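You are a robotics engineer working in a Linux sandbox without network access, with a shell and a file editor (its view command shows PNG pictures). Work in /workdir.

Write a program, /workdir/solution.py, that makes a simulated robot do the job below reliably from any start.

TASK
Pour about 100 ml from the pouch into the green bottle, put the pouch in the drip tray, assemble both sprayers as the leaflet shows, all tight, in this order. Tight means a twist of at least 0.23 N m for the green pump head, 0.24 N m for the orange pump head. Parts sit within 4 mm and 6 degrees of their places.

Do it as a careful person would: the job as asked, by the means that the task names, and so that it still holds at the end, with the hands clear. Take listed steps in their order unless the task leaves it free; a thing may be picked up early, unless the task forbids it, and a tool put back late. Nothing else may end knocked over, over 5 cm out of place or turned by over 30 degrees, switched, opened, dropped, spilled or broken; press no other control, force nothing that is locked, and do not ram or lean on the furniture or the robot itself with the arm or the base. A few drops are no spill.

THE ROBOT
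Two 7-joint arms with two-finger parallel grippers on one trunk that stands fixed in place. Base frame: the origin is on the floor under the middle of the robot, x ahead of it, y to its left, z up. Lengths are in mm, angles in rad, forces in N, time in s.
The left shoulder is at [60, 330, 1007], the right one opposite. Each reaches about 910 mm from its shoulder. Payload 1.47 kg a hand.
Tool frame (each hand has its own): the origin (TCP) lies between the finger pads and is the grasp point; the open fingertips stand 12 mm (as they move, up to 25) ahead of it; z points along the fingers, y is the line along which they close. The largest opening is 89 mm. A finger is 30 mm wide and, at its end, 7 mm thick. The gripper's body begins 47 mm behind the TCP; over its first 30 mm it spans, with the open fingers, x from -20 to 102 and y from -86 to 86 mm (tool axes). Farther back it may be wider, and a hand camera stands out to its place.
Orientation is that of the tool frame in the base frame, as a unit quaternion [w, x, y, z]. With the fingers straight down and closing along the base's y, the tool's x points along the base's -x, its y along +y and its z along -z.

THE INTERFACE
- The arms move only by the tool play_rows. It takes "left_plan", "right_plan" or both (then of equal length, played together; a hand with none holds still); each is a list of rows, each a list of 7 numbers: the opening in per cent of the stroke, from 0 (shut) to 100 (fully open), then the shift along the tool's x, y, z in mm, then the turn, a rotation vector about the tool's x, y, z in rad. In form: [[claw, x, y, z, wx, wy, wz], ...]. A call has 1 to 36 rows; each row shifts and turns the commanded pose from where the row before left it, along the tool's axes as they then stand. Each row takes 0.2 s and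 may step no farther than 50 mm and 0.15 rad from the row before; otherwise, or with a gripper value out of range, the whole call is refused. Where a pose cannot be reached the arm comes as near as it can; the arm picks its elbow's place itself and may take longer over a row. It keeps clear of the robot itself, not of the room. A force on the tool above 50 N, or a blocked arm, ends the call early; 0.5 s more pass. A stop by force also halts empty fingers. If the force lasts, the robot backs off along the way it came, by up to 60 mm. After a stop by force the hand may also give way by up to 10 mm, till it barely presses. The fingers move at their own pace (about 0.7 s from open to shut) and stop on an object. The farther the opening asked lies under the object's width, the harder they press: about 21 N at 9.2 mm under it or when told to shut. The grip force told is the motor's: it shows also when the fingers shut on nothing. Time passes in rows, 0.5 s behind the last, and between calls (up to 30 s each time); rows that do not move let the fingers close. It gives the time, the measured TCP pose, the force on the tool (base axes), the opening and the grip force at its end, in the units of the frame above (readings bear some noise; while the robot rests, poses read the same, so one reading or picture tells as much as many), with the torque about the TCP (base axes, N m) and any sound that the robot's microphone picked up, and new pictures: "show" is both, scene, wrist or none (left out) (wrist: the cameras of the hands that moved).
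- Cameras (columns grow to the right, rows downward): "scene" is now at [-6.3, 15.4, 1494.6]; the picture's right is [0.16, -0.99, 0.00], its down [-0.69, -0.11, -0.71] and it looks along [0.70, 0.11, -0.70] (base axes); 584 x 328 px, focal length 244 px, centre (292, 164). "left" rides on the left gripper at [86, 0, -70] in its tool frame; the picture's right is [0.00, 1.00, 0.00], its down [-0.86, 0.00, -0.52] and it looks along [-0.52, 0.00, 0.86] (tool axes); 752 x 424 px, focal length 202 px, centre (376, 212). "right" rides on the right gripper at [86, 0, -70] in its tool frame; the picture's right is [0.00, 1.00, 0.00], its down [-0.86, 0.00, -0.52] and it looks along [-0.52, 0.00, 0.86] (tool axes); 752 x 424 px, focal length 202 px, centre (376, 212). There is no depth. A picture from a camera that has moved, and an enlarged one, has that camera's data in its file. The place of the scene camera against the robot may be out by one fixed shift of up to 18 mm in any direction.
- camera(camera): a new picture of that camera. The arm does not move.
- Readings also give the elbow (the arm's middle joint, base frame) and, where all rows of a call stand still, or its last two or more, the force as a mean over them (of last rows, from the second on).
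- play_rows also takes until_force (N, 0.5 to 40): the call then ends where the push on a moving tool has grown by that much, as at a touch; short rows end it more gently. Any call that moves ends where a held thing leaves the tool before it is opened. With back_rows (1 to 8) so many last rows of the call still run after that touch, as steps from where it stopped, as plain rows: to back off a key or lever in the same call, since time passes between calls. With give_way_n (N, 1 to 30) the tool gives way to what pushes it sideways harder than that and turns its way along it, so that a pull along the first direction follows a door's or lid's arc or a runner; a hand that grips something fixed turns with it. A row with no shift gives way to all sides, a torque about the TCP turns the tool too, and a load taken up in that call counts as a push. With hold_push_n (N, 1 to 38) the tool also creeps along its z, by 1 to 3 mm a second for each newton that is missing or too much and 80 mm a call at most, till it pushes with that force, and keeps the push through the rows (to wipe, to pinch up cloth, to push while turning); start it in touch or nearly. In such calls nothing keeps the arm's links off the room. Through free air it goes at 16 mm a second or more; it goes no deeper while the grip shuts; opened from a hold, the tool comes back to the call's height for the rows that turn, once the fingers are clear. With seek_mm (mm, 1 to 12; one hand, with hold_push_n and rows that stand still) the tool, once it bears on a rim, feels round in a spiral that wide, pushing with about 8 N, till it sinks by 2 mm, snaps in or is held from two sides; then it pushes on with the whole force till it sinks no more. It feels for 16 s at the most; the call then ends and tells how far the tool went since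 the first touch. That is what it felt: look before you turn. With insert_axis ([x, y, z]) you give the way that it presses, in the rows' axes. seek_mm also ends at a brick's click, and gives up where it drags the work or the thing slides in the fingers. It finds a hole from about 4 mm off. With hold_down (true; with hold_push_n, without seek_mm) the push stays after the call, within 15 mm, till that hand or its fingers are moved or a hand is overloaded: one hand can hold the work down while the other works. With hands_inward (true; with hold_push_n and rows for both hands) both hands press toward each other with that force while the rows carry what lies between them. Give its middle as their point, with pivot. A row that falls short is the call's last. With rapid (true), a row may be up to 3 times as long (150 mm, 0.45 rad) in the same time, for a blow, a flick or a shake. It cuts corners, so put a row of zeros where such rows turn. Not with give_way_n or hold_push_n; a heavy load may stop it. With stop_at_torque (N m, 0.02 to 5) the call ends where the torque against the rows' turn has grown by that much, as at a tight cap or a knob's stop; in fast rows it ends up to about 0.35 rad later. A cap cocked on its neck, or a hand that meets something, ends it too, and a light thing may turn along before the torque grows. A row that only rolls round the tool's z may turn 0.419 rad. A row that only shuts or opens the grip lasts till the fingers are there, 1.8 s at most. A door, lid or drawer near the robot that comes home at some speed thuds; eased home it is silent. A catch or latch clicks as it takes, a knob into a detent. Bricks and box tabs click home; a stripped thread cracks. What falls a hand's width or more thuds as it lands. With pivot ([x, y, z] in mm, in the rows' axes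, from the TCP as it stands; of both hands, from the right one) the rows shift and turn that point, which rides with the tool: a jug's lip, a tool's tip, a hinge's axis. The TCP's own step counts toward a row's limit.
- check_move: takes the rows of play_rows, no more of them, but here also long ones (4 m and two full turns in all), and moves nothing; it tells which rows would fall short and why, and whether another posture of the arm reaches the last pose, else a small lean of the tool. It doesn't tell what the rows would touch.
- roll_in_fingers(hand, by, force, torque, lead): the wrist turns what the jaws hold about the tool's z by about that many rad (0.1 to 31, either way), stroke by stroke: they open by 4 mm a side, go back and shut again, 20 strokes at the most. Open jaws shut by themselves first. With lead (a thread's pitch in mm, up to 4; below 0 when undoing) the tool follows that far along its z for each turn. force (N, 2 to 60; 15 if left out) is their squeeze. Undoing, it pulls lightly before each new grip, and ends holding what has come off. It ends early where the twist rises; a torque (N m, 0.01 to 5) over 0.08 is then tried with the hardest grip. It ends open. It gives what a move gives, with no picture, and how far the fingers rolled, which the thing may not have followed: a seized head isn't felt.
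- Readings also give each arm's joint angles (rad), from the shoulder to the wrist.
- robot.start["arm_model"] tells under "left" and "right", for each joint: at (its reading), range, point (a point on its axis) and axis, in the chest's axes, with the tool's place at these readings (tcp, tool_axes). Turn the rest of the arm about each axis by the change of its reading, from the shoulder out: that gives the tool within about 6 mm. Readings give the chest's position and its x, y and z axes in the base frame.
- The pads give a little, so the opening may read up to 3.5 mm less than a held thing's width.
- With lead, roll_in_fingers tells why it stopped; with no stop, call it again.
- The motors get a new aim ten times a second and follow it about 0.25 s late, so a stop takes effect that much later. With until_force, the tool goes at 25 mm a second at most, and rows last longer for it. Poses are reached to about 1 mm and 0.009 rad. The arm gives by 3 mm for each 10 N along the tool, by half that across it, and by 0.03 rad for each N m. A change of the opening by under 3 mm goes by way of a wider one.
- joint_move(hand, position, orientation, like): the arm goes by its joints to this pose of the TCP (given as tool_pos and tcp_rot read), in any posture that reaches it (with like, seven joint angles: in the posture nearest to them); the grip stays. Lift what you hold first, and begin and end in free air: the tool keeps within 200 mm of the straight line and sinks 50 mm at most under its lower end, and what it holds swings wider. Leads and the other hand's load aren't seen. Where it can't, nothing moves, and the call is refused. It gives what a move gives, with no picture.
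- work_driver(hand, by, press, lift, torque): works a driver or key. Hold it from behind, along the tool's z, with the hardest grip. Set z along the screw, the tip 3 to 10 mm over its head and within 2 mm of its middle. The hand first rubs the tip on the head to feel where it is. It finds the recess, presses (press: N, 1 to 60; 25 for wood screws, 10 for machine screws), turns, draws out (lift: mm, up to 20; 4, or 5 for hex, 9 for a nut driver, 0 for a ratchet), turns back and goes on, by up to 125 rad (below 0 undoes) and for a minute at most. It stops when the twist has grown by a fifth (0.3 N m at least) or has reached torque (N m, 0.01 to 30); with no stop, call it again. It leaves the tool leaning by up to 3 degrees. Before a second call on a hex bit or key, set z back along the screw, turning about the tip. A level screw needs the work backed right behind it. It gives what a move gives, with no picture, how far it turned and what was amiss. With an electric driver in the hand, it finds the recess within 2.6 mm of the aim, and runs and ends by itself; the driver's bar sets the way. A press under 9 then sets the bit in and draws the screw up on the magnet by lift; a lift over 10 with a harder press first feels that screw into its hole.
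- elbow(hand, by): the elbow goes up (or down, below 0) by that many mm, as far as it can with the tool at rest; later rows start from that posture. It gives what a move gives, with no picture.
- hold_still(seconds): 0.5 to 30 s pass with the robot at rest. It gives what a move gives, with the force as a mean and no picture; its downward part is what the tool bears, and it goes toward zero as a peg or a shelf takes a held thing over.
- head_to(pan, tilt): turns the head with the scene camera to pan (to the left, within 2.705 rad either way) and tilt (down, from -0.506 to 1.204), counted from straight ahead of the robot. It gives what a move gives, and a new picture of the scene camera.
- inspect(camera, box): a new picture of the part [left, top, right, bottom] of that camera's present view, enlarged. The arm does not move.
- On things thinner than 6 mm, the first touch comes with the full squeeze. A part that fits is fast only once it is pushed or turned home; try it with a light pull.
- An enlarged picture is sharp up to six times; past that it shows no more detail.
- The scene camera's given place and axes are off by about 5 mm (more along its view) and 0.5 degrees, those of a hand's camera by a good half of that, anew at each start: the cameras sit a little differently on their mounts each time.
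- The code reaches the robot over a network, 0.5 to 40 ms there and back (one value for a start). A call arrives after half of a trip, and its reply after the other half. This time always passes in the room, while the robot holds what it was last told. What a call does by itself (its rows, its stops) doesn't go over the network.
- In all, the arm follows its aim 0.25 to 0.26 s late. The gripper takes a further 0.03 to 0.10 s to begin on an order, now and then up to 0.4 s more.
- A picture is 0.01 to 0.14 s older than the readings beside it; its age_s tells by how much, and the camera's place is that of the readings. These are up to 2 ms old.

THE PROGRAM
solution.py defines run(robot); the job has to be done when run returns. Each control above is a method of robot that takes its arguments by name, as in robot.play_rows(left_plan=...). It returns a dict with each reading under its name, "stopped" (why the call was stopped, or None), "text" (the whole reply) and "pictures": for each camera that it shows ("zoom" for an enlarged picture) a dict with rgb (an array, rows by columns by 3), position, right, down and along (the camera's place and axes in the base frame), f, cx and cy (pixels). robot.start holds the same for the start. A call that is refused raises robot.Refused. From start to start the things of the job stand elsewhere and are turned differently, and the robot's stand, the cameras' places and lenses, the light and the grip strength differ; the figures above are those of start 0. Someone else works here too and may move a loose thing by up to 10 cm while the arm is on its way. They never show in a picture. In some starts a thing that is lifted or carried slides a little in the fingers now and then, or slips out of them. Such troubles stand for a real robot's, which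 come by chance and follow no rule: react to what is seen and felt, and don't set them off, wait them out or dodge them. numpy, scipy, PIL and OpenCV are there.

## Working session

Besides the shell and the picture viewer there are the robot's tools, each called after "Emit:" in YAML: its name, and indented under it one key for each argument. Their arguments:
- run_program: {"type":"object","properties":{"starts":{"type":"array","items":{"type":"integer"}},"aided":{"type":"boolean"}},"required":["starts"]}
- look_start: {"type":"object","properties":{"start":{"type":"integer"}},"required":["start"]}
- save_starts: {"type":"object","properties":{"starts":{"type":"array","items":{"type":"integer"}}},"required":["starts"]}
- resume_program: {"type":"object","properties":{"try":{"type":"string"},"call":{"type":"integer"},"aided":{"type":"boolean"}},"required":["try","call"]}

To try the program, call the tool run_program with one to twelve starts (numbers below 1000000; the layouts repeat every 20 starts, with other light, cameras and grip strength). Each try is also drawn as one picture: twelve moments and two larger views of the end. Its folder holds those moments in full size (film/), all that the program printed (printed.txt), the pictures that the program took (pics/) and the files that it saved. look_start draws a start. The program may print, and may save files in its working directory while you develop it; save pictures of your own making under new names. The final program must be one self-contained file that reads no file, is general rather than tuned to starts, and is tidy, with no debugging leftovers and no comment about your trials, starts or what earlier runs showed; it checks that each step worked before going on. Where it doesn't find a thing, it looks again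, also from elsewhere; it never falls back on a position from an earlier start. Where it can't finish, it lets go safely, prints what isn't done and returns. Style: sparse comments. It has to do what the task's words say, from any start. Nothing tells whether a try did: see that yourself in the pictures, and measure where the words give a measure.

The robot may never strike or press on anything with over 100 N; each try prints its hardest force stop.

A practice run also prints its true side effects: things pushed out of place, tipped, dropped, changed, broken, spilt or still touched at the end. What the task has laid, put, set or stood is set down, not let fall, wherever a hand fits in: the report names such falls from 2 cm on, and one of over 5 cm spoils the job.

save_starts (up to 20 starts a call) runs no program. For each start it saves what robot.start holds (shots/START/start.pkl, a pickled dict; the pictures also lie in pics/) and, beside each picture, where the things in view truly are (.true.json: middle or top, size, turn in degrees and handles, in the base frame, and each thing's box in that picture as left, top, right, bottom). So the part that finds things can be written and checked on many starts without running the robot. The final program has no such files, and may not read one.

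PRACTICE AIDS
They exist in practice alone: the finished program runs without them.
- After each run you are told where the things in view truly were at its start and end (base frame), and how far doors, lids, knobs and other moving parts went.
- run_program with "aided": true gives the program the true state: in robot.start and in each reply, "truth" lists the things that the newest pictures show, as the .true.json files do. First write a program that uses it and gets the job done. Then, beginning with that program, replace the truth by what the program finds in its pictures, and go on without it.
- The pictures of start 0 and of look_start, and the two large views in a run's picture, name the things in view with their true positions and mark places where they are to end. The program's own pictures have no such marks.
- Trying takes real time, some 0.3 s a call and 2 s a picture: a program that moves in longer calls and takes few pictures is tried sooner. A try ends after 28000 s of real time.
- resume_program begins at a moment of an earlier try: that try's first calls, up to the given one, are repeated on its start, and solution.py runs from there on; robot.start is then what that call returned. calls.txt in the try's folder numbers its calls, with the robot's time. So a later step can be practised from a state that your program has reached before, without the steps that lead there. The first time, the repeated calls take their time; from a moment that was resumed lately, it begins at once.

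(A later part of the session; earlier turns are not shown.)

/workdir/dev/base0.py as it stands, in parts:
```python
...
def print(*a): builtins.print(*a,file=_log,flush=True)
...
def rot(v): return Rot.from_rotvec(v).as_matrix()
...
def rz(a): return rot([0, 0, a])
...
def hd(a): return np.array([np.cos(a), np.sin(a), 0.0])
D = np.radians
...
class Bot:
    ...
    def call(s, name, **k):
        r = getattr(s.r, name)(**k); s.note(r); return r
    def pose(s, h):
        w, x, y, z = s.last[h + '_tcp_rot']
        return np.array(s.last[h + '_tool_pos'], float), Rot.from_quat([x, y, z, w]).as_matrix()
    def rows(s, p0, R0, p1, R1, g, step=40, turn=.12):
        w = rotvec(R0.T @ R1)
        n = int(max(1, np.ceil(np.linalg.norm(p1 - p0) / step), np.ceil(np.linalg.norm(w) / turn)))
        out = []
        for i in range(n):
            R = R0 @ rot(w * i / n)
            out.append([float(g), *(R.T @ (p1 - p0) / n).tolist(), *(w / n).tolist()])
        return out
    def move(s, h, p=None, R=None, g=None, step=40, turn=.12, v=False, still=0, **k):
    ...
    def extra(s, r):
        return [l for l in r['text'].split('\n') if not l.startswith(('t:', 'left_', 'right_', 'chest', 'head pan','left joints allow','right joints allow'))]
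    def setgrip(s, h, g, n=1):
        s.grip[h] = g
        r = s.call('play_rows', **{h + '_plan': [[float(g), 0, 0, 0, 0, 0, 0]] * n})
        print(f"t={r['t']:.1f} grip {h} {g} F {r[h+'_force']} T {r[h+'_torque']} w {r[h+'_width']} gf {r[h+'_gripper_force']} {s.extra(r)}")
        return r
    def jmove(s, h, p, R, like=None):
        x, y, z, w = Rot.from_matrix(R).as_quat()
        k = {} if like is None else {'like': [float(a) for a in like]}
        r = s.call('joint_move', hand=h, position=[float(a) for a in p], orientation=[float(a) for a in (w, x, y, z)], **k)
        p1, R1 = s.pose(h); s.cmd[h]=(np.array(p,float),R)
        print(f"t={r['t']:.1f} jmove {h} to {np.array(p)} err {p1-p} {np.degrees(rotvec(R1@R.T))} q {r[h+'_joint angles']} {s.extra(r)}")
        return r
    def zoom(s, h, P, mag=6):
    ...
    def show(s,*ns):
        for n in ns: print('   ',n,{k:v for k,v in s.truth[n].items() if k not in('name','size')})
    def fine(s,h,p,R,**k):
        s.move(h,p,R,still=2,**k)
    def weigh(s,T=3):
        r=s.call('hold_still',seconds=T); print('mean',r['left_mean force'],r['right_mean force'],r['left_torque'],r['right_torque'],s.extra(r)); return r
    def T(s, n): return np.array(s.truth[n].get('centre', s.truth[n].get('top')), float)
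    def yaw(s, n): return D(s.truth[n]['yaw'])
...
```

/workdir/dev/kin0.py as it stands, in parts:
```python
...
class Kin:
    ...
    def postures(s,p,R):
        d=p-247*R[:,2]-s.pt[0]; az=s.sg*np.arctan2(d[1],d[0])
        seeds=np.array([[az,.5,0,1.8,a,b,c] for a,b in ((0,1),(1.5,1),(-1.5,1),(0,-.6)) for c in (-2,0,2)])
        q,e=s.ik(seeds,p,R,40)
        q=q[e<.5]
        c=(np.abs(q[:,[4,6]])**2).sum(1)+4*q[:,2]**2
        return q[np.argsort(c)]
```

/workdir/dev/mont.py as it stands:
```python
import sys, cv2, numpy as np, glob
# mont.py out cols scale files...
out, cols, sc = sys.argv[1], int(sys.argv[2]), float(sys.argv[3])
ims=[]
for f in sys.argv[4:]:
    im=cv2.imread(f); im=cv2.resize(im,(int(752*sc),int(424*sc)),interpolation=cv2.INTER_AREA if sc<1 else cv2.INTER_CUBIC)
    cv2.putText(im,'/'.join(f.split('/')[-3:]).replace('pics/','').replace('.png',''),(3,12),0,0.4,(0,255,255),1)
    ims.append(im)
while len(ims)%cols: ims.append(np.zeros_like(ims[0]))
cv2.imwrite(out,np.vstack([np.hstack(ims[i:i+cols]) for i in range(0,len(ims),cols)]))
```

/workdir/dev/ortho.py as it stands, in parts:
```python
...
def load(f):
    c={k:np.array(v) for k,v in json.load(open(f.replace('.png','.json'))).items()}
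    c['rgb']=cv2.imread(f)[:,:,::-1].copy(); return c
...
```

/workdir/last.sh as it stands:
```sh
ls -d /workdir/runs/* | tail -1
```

Emit:
run_program:
  starts: [1]
  aided: true

```text
start 1: the program ran to its end; ended at 83 s after 29 calls; force stops 0; side effects: none; picture: runs/008_start1/film.png
truly, at the start (base frame, mm): pouch middle [698.0, 378.0, 874.0], turned 85.0 degrees; green bottle middle [775.0, 120.0, 824.0], turned -78.0 degrees; spray drip top [800.0, 300.0, 753.0], turned -90.0 degrees; bottle holder middle [653.0, 31.0, 768.0], turned -89.0 degrees; dip tube middle [710.0, -244.0, 848.0], turned -90.0 degrees; orange bottle middle [607.0, -307.0, 824.0], turned 68.0 degrees; dip tube middle [710.0, -296.0, 848.0], turned -90.0 degrees; green pump head middle [571.0, 539.0, 757.0], turned -166.0 degrees; green trigger lever middle [507.0, 71.0, 747.0], turned -95.0 degrees; green nozzle middle [694.0, 270.0, 757.0], turned 97.0 degrees; green sprayer hood middle [581.0, 254.0, 761.0], turned -105.0 degrees; orange pump head middle [641.0, -392.0, 775.0], turned 97.0 degrees; orange trigger lever middle [498.0, 221.0, 747.0], turned 93.0 degrees; orange nozzle middle [577.0, -57.0, 757.0], turned -18.0 degrees; orange sprayer hood middle [499.0, -306.0, 752.0], turned -87.0 degrees
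truly, at the end (base frame, mm): pouch middle [698.0, 378.0, 874.0], turned 85.0 degrees; green bottle middle [775.0, 120.0, 824.0], turned -78.0 degrees; spray drip top [800.0, 300.0, 753.0], turned -90.0 degrees; bottle holder middle [653.0, 31.0, 768.0], turned -89.0 degrees; dip tube middle [710.0, -244.0, 848.0], turned -90.0 degrees; orange bottle middle [607.0, -307.0, 824.0], turned 68.0 degrees; dip tube middle [710.0, -296.0, 848.0], turned -90.0 degrees; green pump head middle [571.0, 539.0, 757.0], turned -166.0 degrees; green trigger lever middle [507.0, 71.0, 747.0], turned -95.0 degrees; green nozzle middle [694.0, 270.0, 757.0], turned 97.0 degrees; green sprayer hood middle [581.0, 254.0, 761.0], turned -105.0 degrees; orange pump head middle [641.0, -392.0, 775.0], turned 97.0 degrees; orange trigger lever middle [498.0, 221.0, 747.0], turned 93.0 degrees; orange nozzle middle [577.0, -57.0, 757.0], turned -18.0 degrees; orange sprayer hood middle [499.0, -306.0, 752.0], turned -87.0 degrees; tube stand middle [710.0, -270.0, 830.0], turned -90.0 degrees
```

```bash
cd /workdir; d=$(sh last.sh); sed -E 's/ F \[.* gf [0-9.]+//' $d/log.txt | cut -c1-200
```

```text
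t=2.3 move left to [ 400.  500. 1150.] err [ 0.   0.4 -0.8] [-0.23  0.   -0.11] []
t=7.7 jmove right to [ 474.1  -304.47 1049.32] err [-0.1  -0.13  0.08] [-0.03 -0.08  0.04] q [-0.049, -0.414, 0.15, 2.281, -0.08, 1.028, 1.731] []
   like [-0.07 -0.41  0.17  2.28 -0.07  1.03  1.72]
t=10.2 move right to [ 626.38 -482.56 1028.19] err [-0.18  0.96  0.81] [0.03 0.11 0.03] []
   pred [-0.2   0.2  -0.03  1.69 -0.1   1.03  1.4 ] diff [ 0. -0.  0. -0. -0.  0.  0.] rows 6 dt 2.5 wall 1.9
t=14.5 move right to [ 450.05  -29.26 1072.71] err [-0.55 -1.14 -0.41] [ 0.07 -0.04 -0.35] []
   pred [ 0.51 -0.35  0.05  2.33  0.63  0.63 -0.16] diff [ 0.   -0.   -0.    0.01 -0.   -0.    0.01] rows 14 dt 4.3 wall 2.6
t=17.5 move right to [ 561.5  -245.91 1074.68] err [ 1.   -0.39 -0.38] [-0.17  0.13  0.17] []
   pred [ 0.46 -0.   -0.54  1.85  0.62  1.28 -1.9 ] diff [-0.02  0.01  0.01 -0.01 -0.    0.01 -0.  ] rows 10 dt 3.0 wall 2.2
t=19.6 jmove right to [ 574.8    11.06 1079.43] err [ 0.7  -0.06 -0.43] [-0.21  0.21 -0.  ] q [0.654, 0.211, -0.024, 1.574, -0.168, 1.021, -0.649] []
   like [ 0.62  0.21  0.01  1.58 -0.18  1.02 -0.64]
t=21.1 move right to [ 599.89 -204.95 1074.94] err [-1.79 -0.25  0.46] [ 0.03 -0.02  0.18] []
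   pred [ 0.44 -0.04 -0.22  1.91  0.02  0.88 -0.58] diff [-0.02 -0.01  0.02  0.    0.    0.   -0.  ] rows 5 dt 1.5 wall 1.6
t=24.7 move right to [ 762.05 -280.88 1035.36] err [0.05 0.18 1.34] [ 0.04 -0.14  0.22] []
   pred [ 0.37  0.34 -0.24  1.88 -2.47  0.64  2.65] diff [ 0.76  0.76 -1.07  0.15  2.65 -1.24 -1.77] rows 11 dt 3.6 wall 2.8
t=27.1 move right to [ 739.02   23.27 1050.92] err [ 0.88 -0.17 -0.42] [ 0.05 -0.01 -0.18] []
   pred [ 1.15  0.75 -0.95  1.71 -0.38 -0.37  0.8 ] diff [-0.   -0.    0.01 -0.    0.03  0.01 -0.03] rows 7 dt 2.4 wall 1.9
t=29.6 jmove right to [ 464.19 -260.88 1065.92] err [-0.49 -0.72  0.08] [-0.21 -0.03 -0.24] q [-0.443, -0.316, -0.002, 2.796, -1.265, -0.977, 0.888] []
   like [-0.47 -0.31  0.03  2.79 -1.26 -0.99  0.89]
t=31.9 move right to [ 570.32  -76.54 1082.87] err [ 1.08 -2.06 -0.17] [ 0.16 -0.22 -0.18] []
   pred [-1.14 -1.18  1.44  1.96  0.1   0.74  1.37] diff [-0.01 -0.03 -0.01  0.    0.05  0.   -0.03] rows 9 dt 2.3 wall 2.1
t=36.1 move right to [ 639.61 -199.91 1054.14] err [ 0.39 -0.29  0.46] [ 0.13 -0.05  0.02] []
   pred [ 0.59  0.11 -0.55  1.85  0.72  0.9  -1.63] diff [-0.01  0.    0.01 -0.    0.    0.   -0.  ] rows 15 dt 4.2 wall 3.0
t=38.8 move right to [ 576.69 -142.86 1020.25] err [-0.29 -0.54  0.25] [-0.32 -0.35  0.03] []
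   pred [ 0.85  0.17 -0.48  1.74 -0.08  1.14  0.1 ] diff [-0.03 -0.01  0.03  0.   -0.02 -0.    0.01] rows 9 dt 2.7 wall 1.8
t=40.4 jmove right to [ 471.19 -245.21 1051.14] err [-0.29 -0.49  0.06] [ 0.2  -0.47  0.13] q [0.157, -0.253, -0.003, 2.08, 0.096, 1.257, -0.075] []
   like [ 0.15 -0.25  0.    2.07  0.1   1.26 -0.07]
t=42.5 move right to [ 479.32  -66.74 1033.21] err [-0.12  0.74  0.79] [-0.17  0.06  0.  ] []
   pred [-0.12 -0.46  0.74  2.62  0.16  0.02  0.92] diff [ 0.    0.   -0.01 -0.   -0.01  0.01  0.01] rows 7 dt 2.1 wall 1.3
t=45.0 move right to [ 732.39 -229.58 1043.17] err [0.11 0.48 0.13] [-0.03 -0.05  0.03] []
   pred [-0.36  0.78  0.22  1.62 -1.2  -1.04  0.61] diff [ 0.02 -0.   -0.03 -0.    0.01 -0.01  0.01] rows 9 dt 2.5 wall 1.5
t=48.7 move right to [ 590.99 -119.82 1048.88] err [-0.09 -0.48  0.02] [ 0.1   0.13 -0.15] []
   pred [ 0.64  0.36  0.02  1.48  2.39 -0.9  -1.97] diff [ 1.49  0.05 -1.79  0.68 -2.5   1.34  2.68] rows 9 dt 3.7 wall 3.5
t=51.3 jmove right to [ 619.61 -101.06 1028.3 ] err [0.59 0.06 0.6 ] [0.02 0.1  0.15] q [0.66, 0.093, -0.166, 2.36, 0.394, -0.412, -0.272] []
   like [ 0.63  0.09 -0.13  2.36  0.42 -0.42 -0.29]
t=53.6 move right to [ 488.87  -54.93 1086.31] err [-0.07 -0.27  0.59] [-0.01  0.04 -0.06] []
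   pred [ 0.49 -0.06 -0.35  2.18 -1.76 -0.71  0.79] diff [-0.02 -0.    0.02 -0.   -0.    0.    0.01] rows 8 dt 2.3 wall 2.6
t=55.5 move right to [ 691.64 -137.97 1043.37] err [-85.04  34.47  19.23] [ 20.38 -13.3   -1.32] ['right hand out of reach, approached as far as the arm can: row 5 (row 5: the arm is stretched; short 
   pred [ 0.37  1.16 -1.34  0.32 -1.74 -1.66  1.69] diff [-0.   -0.27  0.85  0.18 -0.66  0.17  0.1 ] rows 8 dt 1.9 wall 2.1
t=59.1 move right to [ 575.58 -301.07 1088.  ] err [-0.08  0.47  0.2 ] [-0.1   0.    0.07] []
   pred [-0.28 -0.14  0.54  1.89 -3.05 -0.52  3.05] diff [ 1.95  0.56 -2.39 -0.07  0.39 -0.1   0.01] rows 13 dt 3.6 wall 3.3
t=62.8 jmove right to [ 464.36 -492.7  1059.57] err [-0.26 -0.1   0.03] [-0.06  0.17  0.25] q [-0.494, -0.476, 0.126, 2.386, -0.03, 0.789, 1.161] []
   like [-0.5  -0.48  0.13  2.39 -0.02  0.79  1.16]
t=66.7 move right to [ 722.08 -284.01 1058.41] err [-0.48  0.01 -0.31] [-0.24  0.23  0.11] []
   pred [-0.12  0.75 -0.14  0.87  0.83  1.63 -1.02] diff [-0.01  0.    0.02 -0.01 -0.02  0.    0.01] rows 17 dt 3.9 wall 3.1
t=71.6 move right to [ 551.7  -318.91 1045.85] err [-0.   -0.19 -0.45] [-0.05  0.16 -0.3 ] []
   pred [-1.28 -1.39  1.45  2.37  3.05  0.06 -1.76] diff [-0.41  0.95  0.67  0.23 -2.05 -1.12  1.71] rows 14 dt 4.9 wall 3.6
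t=74.9 move right to [ 677.34 -127.33 1096.6 ] err [ 1.26 -0.47  0.3 ] [ 0.21  0.05 -0.04] []
   pred [-3.05 -0.26  3.05  1.39  3.05 -0.62 -3.05] diff [ 2.53  0.4  -2.19  0.54 -2.86  0.93  2.63] rows 9 dt 3.3 wall 2.0
t=76.6 jmove right to [ 552.24 -272.16 1025.83] err [-0.14 -1.04  0.17] [-0.25 -0.09 -0.07] q [0.178, -0.328, -0.065, 2.501, 0.028, 0.29, -0.421] []
   like [ 0.18 -0.33 -0.07  2.5   0.03  0.29 -0.42]
t=78.1 move right to [ 651.88 -180.22 1043.64] err [0.52 0.32 0.66] [-0.17 -0.05 -0.1 ] []
   pred [ 0.05  0.03  0.2   2.08 -0.42  0.35  0.33] diff [-0.02  0.    0.02 -0.   -0.01  0.    0.01] rows 4 dt 1.5 wall 0.9
t=80.1 move right to [ 562.68   17.45 1069.75] err [ 1.02 -0.45  1.65] [ 0.12  0.01 -0.03] []
   pred [ 0.32 -0.    0.32  2.09  1.78  0.22 -1.56] diff [-0.    0.    0.   -0.   -0.01  0.    0.01] rows 6 dt 2.0 wall 1.1
t=82.6 move right to [ 736.33 -259.48 1038.72] err [0.27 0.18 0.08] [ 0.07 -0.06  0.05] []
   pred [-0.01  0.48 -0.04  1.34  0.57  1.08 -1.06] diff [-0.01  0.    0.01 -0.   -0.01 -0.    0.  ] rows 8 dt 2.5 wall 2.5
```

View /workdir/tmp/a.png

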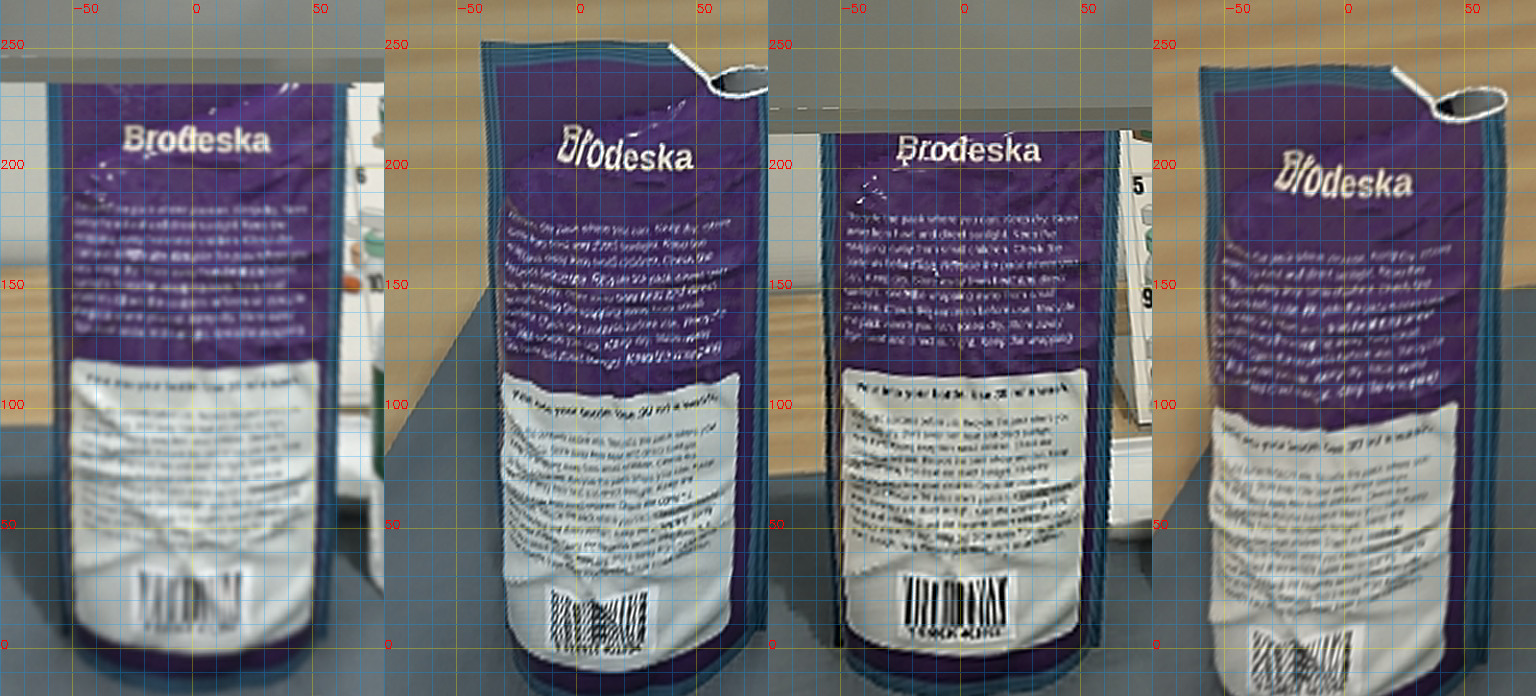

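```bash
cd /workdir/dev; cat >> kin0.py <<'E'
def go(b,h,p,R,g=None,i=0):
    if not hasattr(b,'K'):
        st=pickle.load(open('/workdir/shots/0/start.pkl','rb'))
        b.K={h:Kin(st,h) for h in ('left','right')}
    Q=b.K[h].postures(np.array(p,float),R)
    if g is not None: b.setgrip(h,g)
    return b.jmove(h,np.array(p,float),R,Q[i])
def ori(az,tl,roll=0): return rz(D(az))@rot([0,-D(tl),0])@np.diag([1.,-1,-1])@rz(D(roll))
def path(b,h,poses,**k):
    p0,R0=b.cmd[h]; rows=[]
    for p,R in poses:
        rows+=b.rows(p0,R0,p,R,b.grip[h],49,.149); p0,R0=p,R
    for i in range(0,len(rows),36):
        r=b.call('play_rows',**{h+'_plan':rows[i:i+36]},**k)
        if r['stopped']: break
    b.cmd[h]=b.pose(h) if r['stopped'] or 'out of reach' in r['text'] else (p0,R0)
    print(f"t={r['t']:.1f} path err {b.pose(h)[0]-p0} F {r[h+'_force']} T {r[h+'_torque']} w {r[h+'_width']} {b.extra(r)}")
    return r
E
cat > e6.py <<'E'
def run(robot):
    b = Bot(robot); h='left'
    b.scene=robot.start['pictures']['scene']
    P=b.T('pouch'); yaw=np.degrees(b.yaw('pouch')); d=hd(D(yaw)); B=b.T('green bottle'); B[2]=899
    R=ori(yaw,85)
    G=P-30*d; G[2]=840
    go(b,h,[450,550,1100],ori(-60,60))
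    go(b,h,G-75*d+80*Z,R)
    go(b,'right',[560,120,900],ori(40,85))
    b.move(h,G-75*d,R)
    b.move(h,G,R,step=15)
    for g in (70,60,50,40,30):
        b.setgrip(h,g)
    b.zoom('right',P,1.5); b.show('pouch')
    b.move(h,G+40*Z,R,step=10)
    b.weigh(10)
    b.zoom('right',P,1.5); b.show('pouch')
    b.call('camera',camera=h)
    lip=R.T@(np.array([P[0],P[1],979])+63*d-G)
    def at(tl,up,back=0):
        R1=ori(-80,85-tl); return B+up*Z-back*hd(D(-80))-R1@lip,R1
    path(b,h,[at(0,130,50)]); 
    path(b,h,[at(t,130-t*2.5,50-t*1.4) for t in range(3,31,3)])
    last=30
    for tl in (40,50,55,60,65,70,75,80,85,90,95):
        path(b,h,[at(t,6+12/np.tan(D(min(t,80))),6) for t in range(last+1,tl+1)]); last=tl
        b.zoom('right',B-20*Z,2.2); b.show('pouch')
        r=b.weigh(2)
        if tl==40: w0=r['left_mean force'][2]
        if r['left_mean force'][2]-w0>.7: break
    path(b,h,[at(t,6+12/np.tan(D(min(t,80))),6) for t in range(last,39,-5)])
    b.weigh(10)
    b.zoom('right',B-70*Z,2); b.show('pouch','green bottle')
E
cat base0.py kin0.py e6.py > ../solution.py
```

```text
(no output)
```

Emit:
run_program:
  starts: [9]
  aided: true

```text
start 9: the program ran to its end; ended at 95 s after 53 calls; force stops 0; side effects: spilled 53 ml or g; spray pouch is still touched; something was spilt; picture: runs/009_start9/film.png
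truly, at the start (base frame, mm): pouch middle [661.0, 316.0, 874.0], turned -93.0 degrees; green bottle middle [694.0, 208.0, 824.0], turned -90.0 degrees; bottle holder middle [814.0, -60.0, 768.0], turned 94.0 degrees; dip tube middle [715.0, -246.0, 848.0], turned -90.0 degrees; orange bottle middle [656.0, -367.0, 824.0], turned -25.0 degrees; dip tube middle [715.0, -298.0, 848.0], turned -90.0 degrees; green pump head middle [537.0, 253.0, 775.0], turned 44.0 degrees; green trigger lever middle [615.0, -188.0, 756.0], turned -133.0 degrees; green nozzle middle [666.0, 26.0, 757.0], turned 2.0 degrees; green sprayer hood middle [683.0, 135.0, 761.0], turned -100.0 degrees; orange pump head middle [695.0, -39.0, 775.0], turned 109.0 degrees; orange trigger lever middle [592.0, 17.0, 756.0], turned -88.0 degrees; orange nozzle middle [510.0, -139.0, 748.0], turned -168.0 degrees; orange sprayer hood middle [535.0, -226.0, 761.0], turned -16.0 degrees
truly, at the end (base frame, mm): pouch middle [672.0, 334.0, 886.0], turned -81.0 degrees; green bottle middle [694.0, 208.0, 824.0], turned -90.0 degrees; spray drip top [800.0, 260.0, 753.0], turned 76.0 degrees; bottle holder middle [814.0, -60.0, 768.0], turned 94.0 degrees; dip tube middle [715.0, -246.0, 848.0], turned -90.0 degrees; orange bottle middle [656.0, -367.0, 824.0], turned -25.0 degrees; dip tube middle [715.0, -298.0, 848.0], turned -90.0 degrees; green pump head middle [537.0, 253.0, 775.0], turned 44.0 degrees; green sprayer hood middle [683.0, 135.0, 761.0], turned -100.0 degrees; orange pump head middle [695.0, -39.0, 775.0], turned 109.0 degrees; orange nozzle middle [510.0, -139.0, 748.0], turned -168.0 degrees; drip tray middle [800.0, 260.0, 755.0], turned 76.0 degrees; sprayer board middle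 [694.0, 28.0, 744.0], turned -90.0 degrees; sprayer leaflet middle [986.0, 86.0, 873.0], turned -90.0 degrees; tube stand middle [715.0, -272.0, 830.0], turned -90.0 degrees
```

```bash
cd /workdir; d=$(sh last.sh); cut -c1-250 $d/log.txt; python3 dev/mont.py tmp/a.png 4 .5 $(ls $d/pics/*.png | tail -n +4)
```

```text
t=2.8 jmove left to [ 450.  550. 1100.] err [-0.1  0.3  0.3] [ 0.22 -0.13  0.01] q [-0.89, 0.086, -0.101, 1.813, 0.92, 1.778, -2.103] []
t=5.0 jmove left to [666.5  420.86 920.  ] err [ 0.4  -0.16  0.3 ] [ 0.04 -0.21  0.01] q [-0.606, 1.363, 0.218, 0.562, 1.056, 2.037, -2.009] []
t=9.4 jmove right to [560. 120. 900.] err [ 0.1 -0.6  0.4] [-0.22  0.18  0.16] q [0.047, 1.182, 0.937, 2.018, -0.051, -1.22, -0.838] []
t=10.7 move left to [666.5  420.86 840.  ] err [-2.7  -0.66 18.5 ] [0.22 0.17 0.2 ] F [0.9, -0.4, 0.0] T [0.02, -0.01, -0.03] w 88.9 gf 0.1 ['left hand out of reach, approached as far as the arm can: row 2 (row 2: the arm is stretched; short by 20.0 
t=12.5 move left to [662.57 345.96 840.  ] err [-0.17  1.14  0.  ] [0.16 0.01 0.13] F [-0.3, 0.9, 0.5] T [0.01, 0.01, -0.02] w 88.9 gf 0.0 []
t=13.4 grip left 70 F [0.0, 0.1, 0.1] T [0.01, -0.02, 0.02] w 61.9 gf 0.0 []
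t=14.3 grip left 60 F [-0.4, -0.1, -0.8] T [-0.02, 0.02, 0.0] w 53.0 gf 0.1 []
t=15.3 grip left 50 F [-0.1, 0.3, 1.1] T [0.0, 0.0, 0.0] w 45.9 gf 5.1 []
t=17.1 grip left 40 F [-0.6, 2.2, 3.3] T [0.0, 0.09, -0.13] w 42.1 gf 25.6 []
t=17.9 grip left 30 F [1.7, 1.3, 2.9] T [-0.06, -0.07, -0.16] w 42.1 gf 26.2 []
    pouch {'centre': [661.0, 316.0, 874.0], 'yaw': -93.0, 'tilt': 0, 'foot_top_z': [749.0, 1000.0]}
t=19.2 move left to [662.57 345.96 880.  ] err [ 0.03 -0.86  0.3 ] [ 0.04  0.02 -0.21] F [0.3, 0.9, -3.4] T [0.1, 0.03, 0.03] w 42.1 gf 25.0 []
mean [0.0, 0.01, -2.74] [0.09, 0.08, 0.0] [0.11, -0.03, -0.02] [-0.01, 0.01, -0.08] []
    pouch {'centre': [661.0, 314.0, 915.0], 'yaw': -94.0, 'tilt': 0, 'foot_top_z': [789.0, 1040.0]}
t=30.8 path err [-0.47  0.27 -0.3 ] F [0.5, -0.1, -2.7] T [0.07, 0.02, 0.05] w 42.1 []
t=33.4 path err [ 0.34  0.76 -0.12] F [-1.0, 0.9, -2.8] T [0.0, 0.05, 0.02] w 42.1 []
t=36.1 path err [-0.17 -0.16 -0.1 ] F [1.0, -0.2, -3.7] T [-0.01, -0.01, 0.0] w 42.1 []
    pouch {'centre': [673.0, 333.0, 887.0], 'yaw': -80.0, 'tilt': 28, 'foot_top_z': [746.0, 1028.0]}
mean [-0.11, -0.02, -2.54] [0.11, -0.05, -0.03] [-0.01, 0.0, 0.0] [0.01, 0.0, 0.0] []
t=41.2 path err [-0.39  0.16  0.04] F [0.2, -0.6, -2.4] T [-0.03, 0.0, 0.01] w 42.1 []
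    pouch {'centre': [671.0, 338.0, 905.0], 'yaw': -80.0, 'tilt': 38, 'foot_top_z': [767.0, 1043.0]}
mean [-0.01, -0.18, -2.73] [-0.1, 0.07, 0.11] [-0.01, -0.01, -0.01] [0.02, 0.01, 0.01] []
t=45.5 path err [-0.52  0.53  0.64] F [-0.2, -0.4, -3.3] T [-0.05, -0.01, 0.0] w 42.1 []
    pouch {'centre': [671.0, 338.0, 915.0], 'yaw': -80.0, 'tilt': 43, 'foot_top_z': [780.0, 1050.0]}
mean [0.06, -0.1, -2.79] [0.06, -0.07, 0.14] [-0.02, 0.0, 0.0] [0.0, 0.01, -0.02] []
t=49.6 path err [0.02 0.45 1.73] F [0.4, -1.2, -2.7] T [-0.04, 0.01, 0.01] w 42.1 []
    pouch {'centre': [672.0, 338.0, 925.0], 'yaw': -81.0, 'tilt': 49, 'foot_top_z': [794.0, 1055.0]}
mean [-0.03, -0.04, -2.62] [0.04, 0.04, 0.0] [-0.04, -0.02, 0.02] [0.0, -0.01, -0.02] []
t=53.8 path err [-0.06  0.92  0.46] F [0.5, 0.5, -2.7] T [-0.02, -0.02, -0.03] w 42.1 []
    pouch {'centre': [672.0, 337.0, 933.0], 'yaw': -81.0, 'tilt': 53, 'foot_top_z': [807.0, 1059.0]}
mean [-0.13, 0.13, -2.64] [-0.1, -0.08, 0.15] [-0.04, 0.0, 0.01] [0.0, 0.0, -0.01] []
t=57.9 path err [-0.05  0.93  0.28] F [-0.2, 0.9, -2.4] T [-0.02, 0.02, -0.02] w 42.1 []
    pouch {'centre': [673.0, 335.0, 943.0], 'yaw': -81.0, 'tilt': 58, 'foot_top_z': [823.0, 1062.0]}
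mean [0.06, 0.0, -2.65] [-0.01, 0.19, 0.03] [-0.04, -0.03, 0.0] [0.03, 0.01, -0.02] []
t=62.1 path err [ 0.44 -0.14 -0.37] F [0.2, 0.2, -2.9] T [-0.02, -0.03, 0.02] w 42.1 []
    pouch {'centre': [674.0, 330.0, 951.0], 'yaw': -81.0, 'tilt': 64, 'foot_top_z': [839.0, 1064.0]}
mean [-0.05, -0.07, -2.61] [0.15, -0.04, -0.01] [-0.03, -0.04, -0.01] [-0.02, 0.01, 0.0] []
t=66.2 path err [ 0.32 -0.02 -0.17] F [1.2, 0.2, -2.2] T [-0.03, 0.04, 0.01] w 42.1 []
    pouch {'centre': [674.0, 326.0, 960.0], 'yaw': -81.0, 'tilt': 68, 'foot_top_z': [855.0, 1066.0]}
mean [0.04, -0.06, -2.65] [0.05, 0.12, 0.07] [-0.04, -0.04, 0.0] [-0.01, -0.01, -0.01] []
t=70.3 path err [-0.21  0.24 -0.95] F [0.6, -0.2, -2.9] T [-0.03, -0.03, 0.01] w 42.1 []
    pouch {'centre': [675.0, 321.0, 969.0], 'yaw': -82.0, 'tilt': 74, 'foot_top_z': [873.0, 1066.0]}
mean [0.03, 0.12, -2.62] [-0.07, -0.04, -0.04] [-0.05, 0.02, 0.01] [-0.01, 0.02, 0.02] []
t=74.5 path err [-0.42  0.1  -0.82] F [0.0, -0.5, -4.0] T [-0.05, 0.0, -0.01] w 42.1 []
    pouch {'centre': [675.0, 315.0, 979.0], 'yaw': -83.0, 'tilt': 78, 'foot_top_z': [891.0, 1066.0]}
mean [-0.1, 0.02, -2.89] [0.18, -0.02, -0.18] [-0.02, 0.01, 0.02] [-0.01, -0.05, -0.02] []
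t=78.6 path err [-0.62  0.11 -0.98] F [0.1, 0.1, -2.8] T [-0.03, 0.02, -0.03] w 42.1 []
    pouch {'centre': [676.0, 309.0, 987.0], 'yaw': -84.0, 'tilt': 83, 'foot_top_z': [910.0, 1064.0]}
mean [-0.01, 0.08, -2.29] [-0.09, -0.07, 0.05] [-0.04, 0.03, 0.03] [0.02, 0.0, 0.01] []
t=84.3 path err [-0.97  0.54 -0.5 ] F [0.1, 0.3, -1.8] T [0.0, 0.0, 0.02] w 42.4 []
mean [-0.15, 0.04, -2.14] [0.02, 0.03, 0.07] [0.0, 0.02, 0.0] [-0.03, 0.01, 0.0] []
    pouch {'centre': [672.0, 334.0, 886.0], 'yaw': -81.0, 'tilt': 30, 'foot_top_z': [745.0, 1027.0]}
    green bottle {'centre': [694.0, 208.0, 824.0], 'yaw': -90.0, 'tilt': 0, 'foot_top_z': [749.0, 899.0]}
```

View /workdir/tmp/a.png

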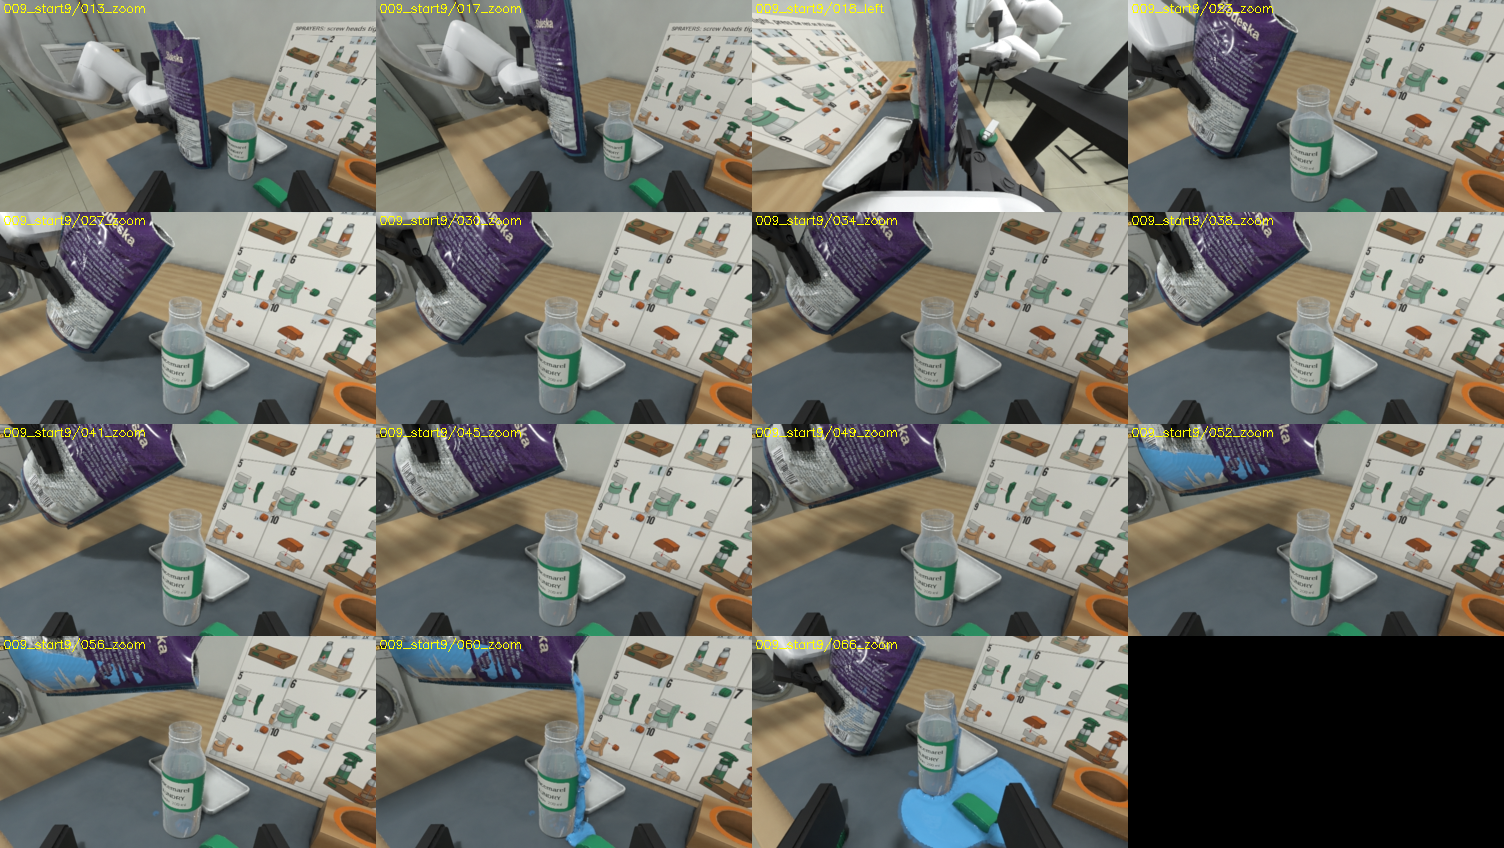

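```bash
cd /workdir/dev; cat >> kin0.py <<'E'
def tipz(w): return np.sqrt(55**2-(w/2-9)**2)-30
def corner(P,R,w):
    s=-np.sign(R[2,0])*min(1,abs(R[2,0])/.4)
    return np.asarray(P,float)-R@[11*s,0,tipz(w)]+Z*(15-11*abs(s))*abs(R[2,0])
E
cat > e7.py <<'E'
def run(robot):
    b = Bot(robot); h='right'
    b.scene=robot.start['pictures']['scene']
    B=b.T('orange bottle'); H=b.T('bottle holder')
    R=ori(90,20)
    G=corner([H[0],H[1],757],R,84)
    go(b,h,[500,-150,1100],R)
    b.move(h,G+[-80,-100,230],R)
    b.move(h,G+[-10,-30,120],R)
    b.fine(h,G-R[:,2]*50,R)
    b.move(h,G,R,step=5,until_force=6)
    b.setgrip(h,0)
    b.move(h,G+[-10,0,0],R,step=1); b.weigh(1)
    b.move(h,G+[-10,0,20],R,step=5); b.weigh(3)
    b.move(h,G+[-65,-30,20],R,step=10)
    b.move(h,G+[-65,-30,0],R,step=5)
    b.setgrip(h,100)
    b.move(h,G+[-65,-60,200],R)
    R=ori(30,10)
    G=corner([B[0],B[1],881],R,34)
    b.move(h,G+70*Z,R,g=65); b.fine(h,G,R); b.setgrip(h,0)
    b.move(h,G+50*Z,R,step=20)
    H=np.array([625,-75,757.])
    G=corner(H+132*Z,R,34)
    b.fine(h,G+42*Z,R,step=20)
    b.move(h,G,R,step=5,until_force=5)
    b.setgrip(h,65); b.move(h,G+100*Z,R)
    R=ori(10,35); G=corner([710,-296,915],R,13)
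    b.move(h,G+60*Z,R,g=35); b.fine(h,G,R,step=20); b.setgrip(h,0)
    b.move(h,G+160*Z,R,step=20)
    R=ori(25,35); G=corner(H+[0,0,154],R,13)
    b.fine(h,G+160*Z,R,step=20)
    L=ori(-70,90); GL=H+85*Z-L[:,2]*3
    go(b,'left',[500,100,1050],ori(-50,60))
    b.move('left',GL-L[:,2]*70+[-60,0,60],ori(-50,85))
    b.move('left',GL-L[:,2]*50,L)
    b.fine('left',GL,L,step=15); b.setgrip('left',0)
    b.call('camera',camera='left')
    b.move(h,G+30*Z,R,step=20); b.call('camera',camera='left')
    b.move(h,G-5*Z,R,step=3,until_force=10); b.call('camera',camera='left')
    b.setgrip(h,35); b.move(h,G+80*Z,R)
    b.zoom('left',H+150*Z,1.7)
    print([t for t in b.last['truth'] if 'tube' in t['name']])
    P=b.T('orange pump head'); R=ori(np.degrees(b.yaw('orange pump head')),0)
    G=corner([P[0],P[1],753],R,42)
    b.move(h,G+220*Z,R,g=70); b.call('camera',camera=h); b.fine(h,G,R,step=30); b.setgrip(h,0)
    b.move(h,G+190*Z,R); b.weigh(3)
    R=ori(140,0); G=corner(H+154*Z,R,42)
    b.fine(h,G+30*Z,R)
    b.zoom('left',H+150*Z,1.7); b.show('orange pump head','orange bottle')
    b.move(h,G-25*Z,R,step=2,until_force=6)
    b.zoom('left',H+150*Z,1.7); b.show('orange pump head','orange bottle')
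    for n in b.truth: b.show(n)
E
cat base0.py kin0.py e7.py > ../solution.py
```

```text
(no output)
```

Emit:
run_program:
  starts: [19]
  aided: true

```text
start 19: the program ran to its end; ended at 89 s after 50 calls; force stops 0; side effects: spray orange pump is still touched; picture: runs/010_start19/film.png
truly, at the start (base frame, mm): pouch middle [682.0, 233.0, 874.0], turned -62.0 degrees; green bottle middle [799.0, 1.0, 824.0], turned -5.0 degrees; bottle holder middle [690.0, 30.0, 768.0], turned -90.0 degrees; dip tube middle [710.0, -244.0, 848.0], turned -90.0 degrees; orange bottle middle [546.0, 3.0, 824.0], turned -154.0 degrees; dip tube middle [710.0, -296.0, 848.0], turned -90.0 degrees; green pump head middle [637.0, 491.0, 770.0], turned -46.0 degrees; green trigger lever middle [567.0, 133.0, 756.0], turned -75.0 degrees; green nozzle middle [497.0, 153.0, 748.0], turned -116.0 degrees; green sprayer hood middle [539.0, 391.0, 761.0], turned 128.0 degrees; orange pump head middle [557.0, -183.0, 775.0], turned 82.0 degrees; orange trigger lever middle [499.0, -193.0, 747.0], turned 80.0 degrees; orange sprayer hood middle [523.0, -386.0, 761.0], turned 156.0 degrees
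truly, at the end (base frame, mm): pouch middle [702.0, 229.0, 874.0], turned -62.0 degrees; green bottle middle [818.0, -3.0, 824.0], turned -6.0 degrees; bottle holder middle [643.0, -3.0, 768.0], turned -90.0 degrees; dip tube middle [726.0, -249.0, 848.0], turned -92.0 degrees; orange bottle middle [464.0, 10.0, 26.0], turned -101.0 degrees; dip tube middle [786.0, -76.0, 759.0], turned 34.0 degrees; orange pump head middle [621.0, -75.0, 905.0], turned 139.0 degrees; orange trigger lever middle [499.0, -193.0, 747.0], turned 80.0 degrees; orange nozzle middle [817.0, -276.0, 757.0], turned -176.0 degrees; orange sprayer hood middle [540.0, -389.0, 761.0], turned 156.0 degrees; sprayer board middle [709.0, 26.0, 744.0], turned -90.0 degrees; tube stand middle [727.0, -275.0, 830.0], turned -91.0 degrees; sprayer leaflet middle [988.0, 40.0, 873.0], turned -87.0 degrees; drip tray middle [817.0, 297.0, 755.0], turned -90.0 degrees
```

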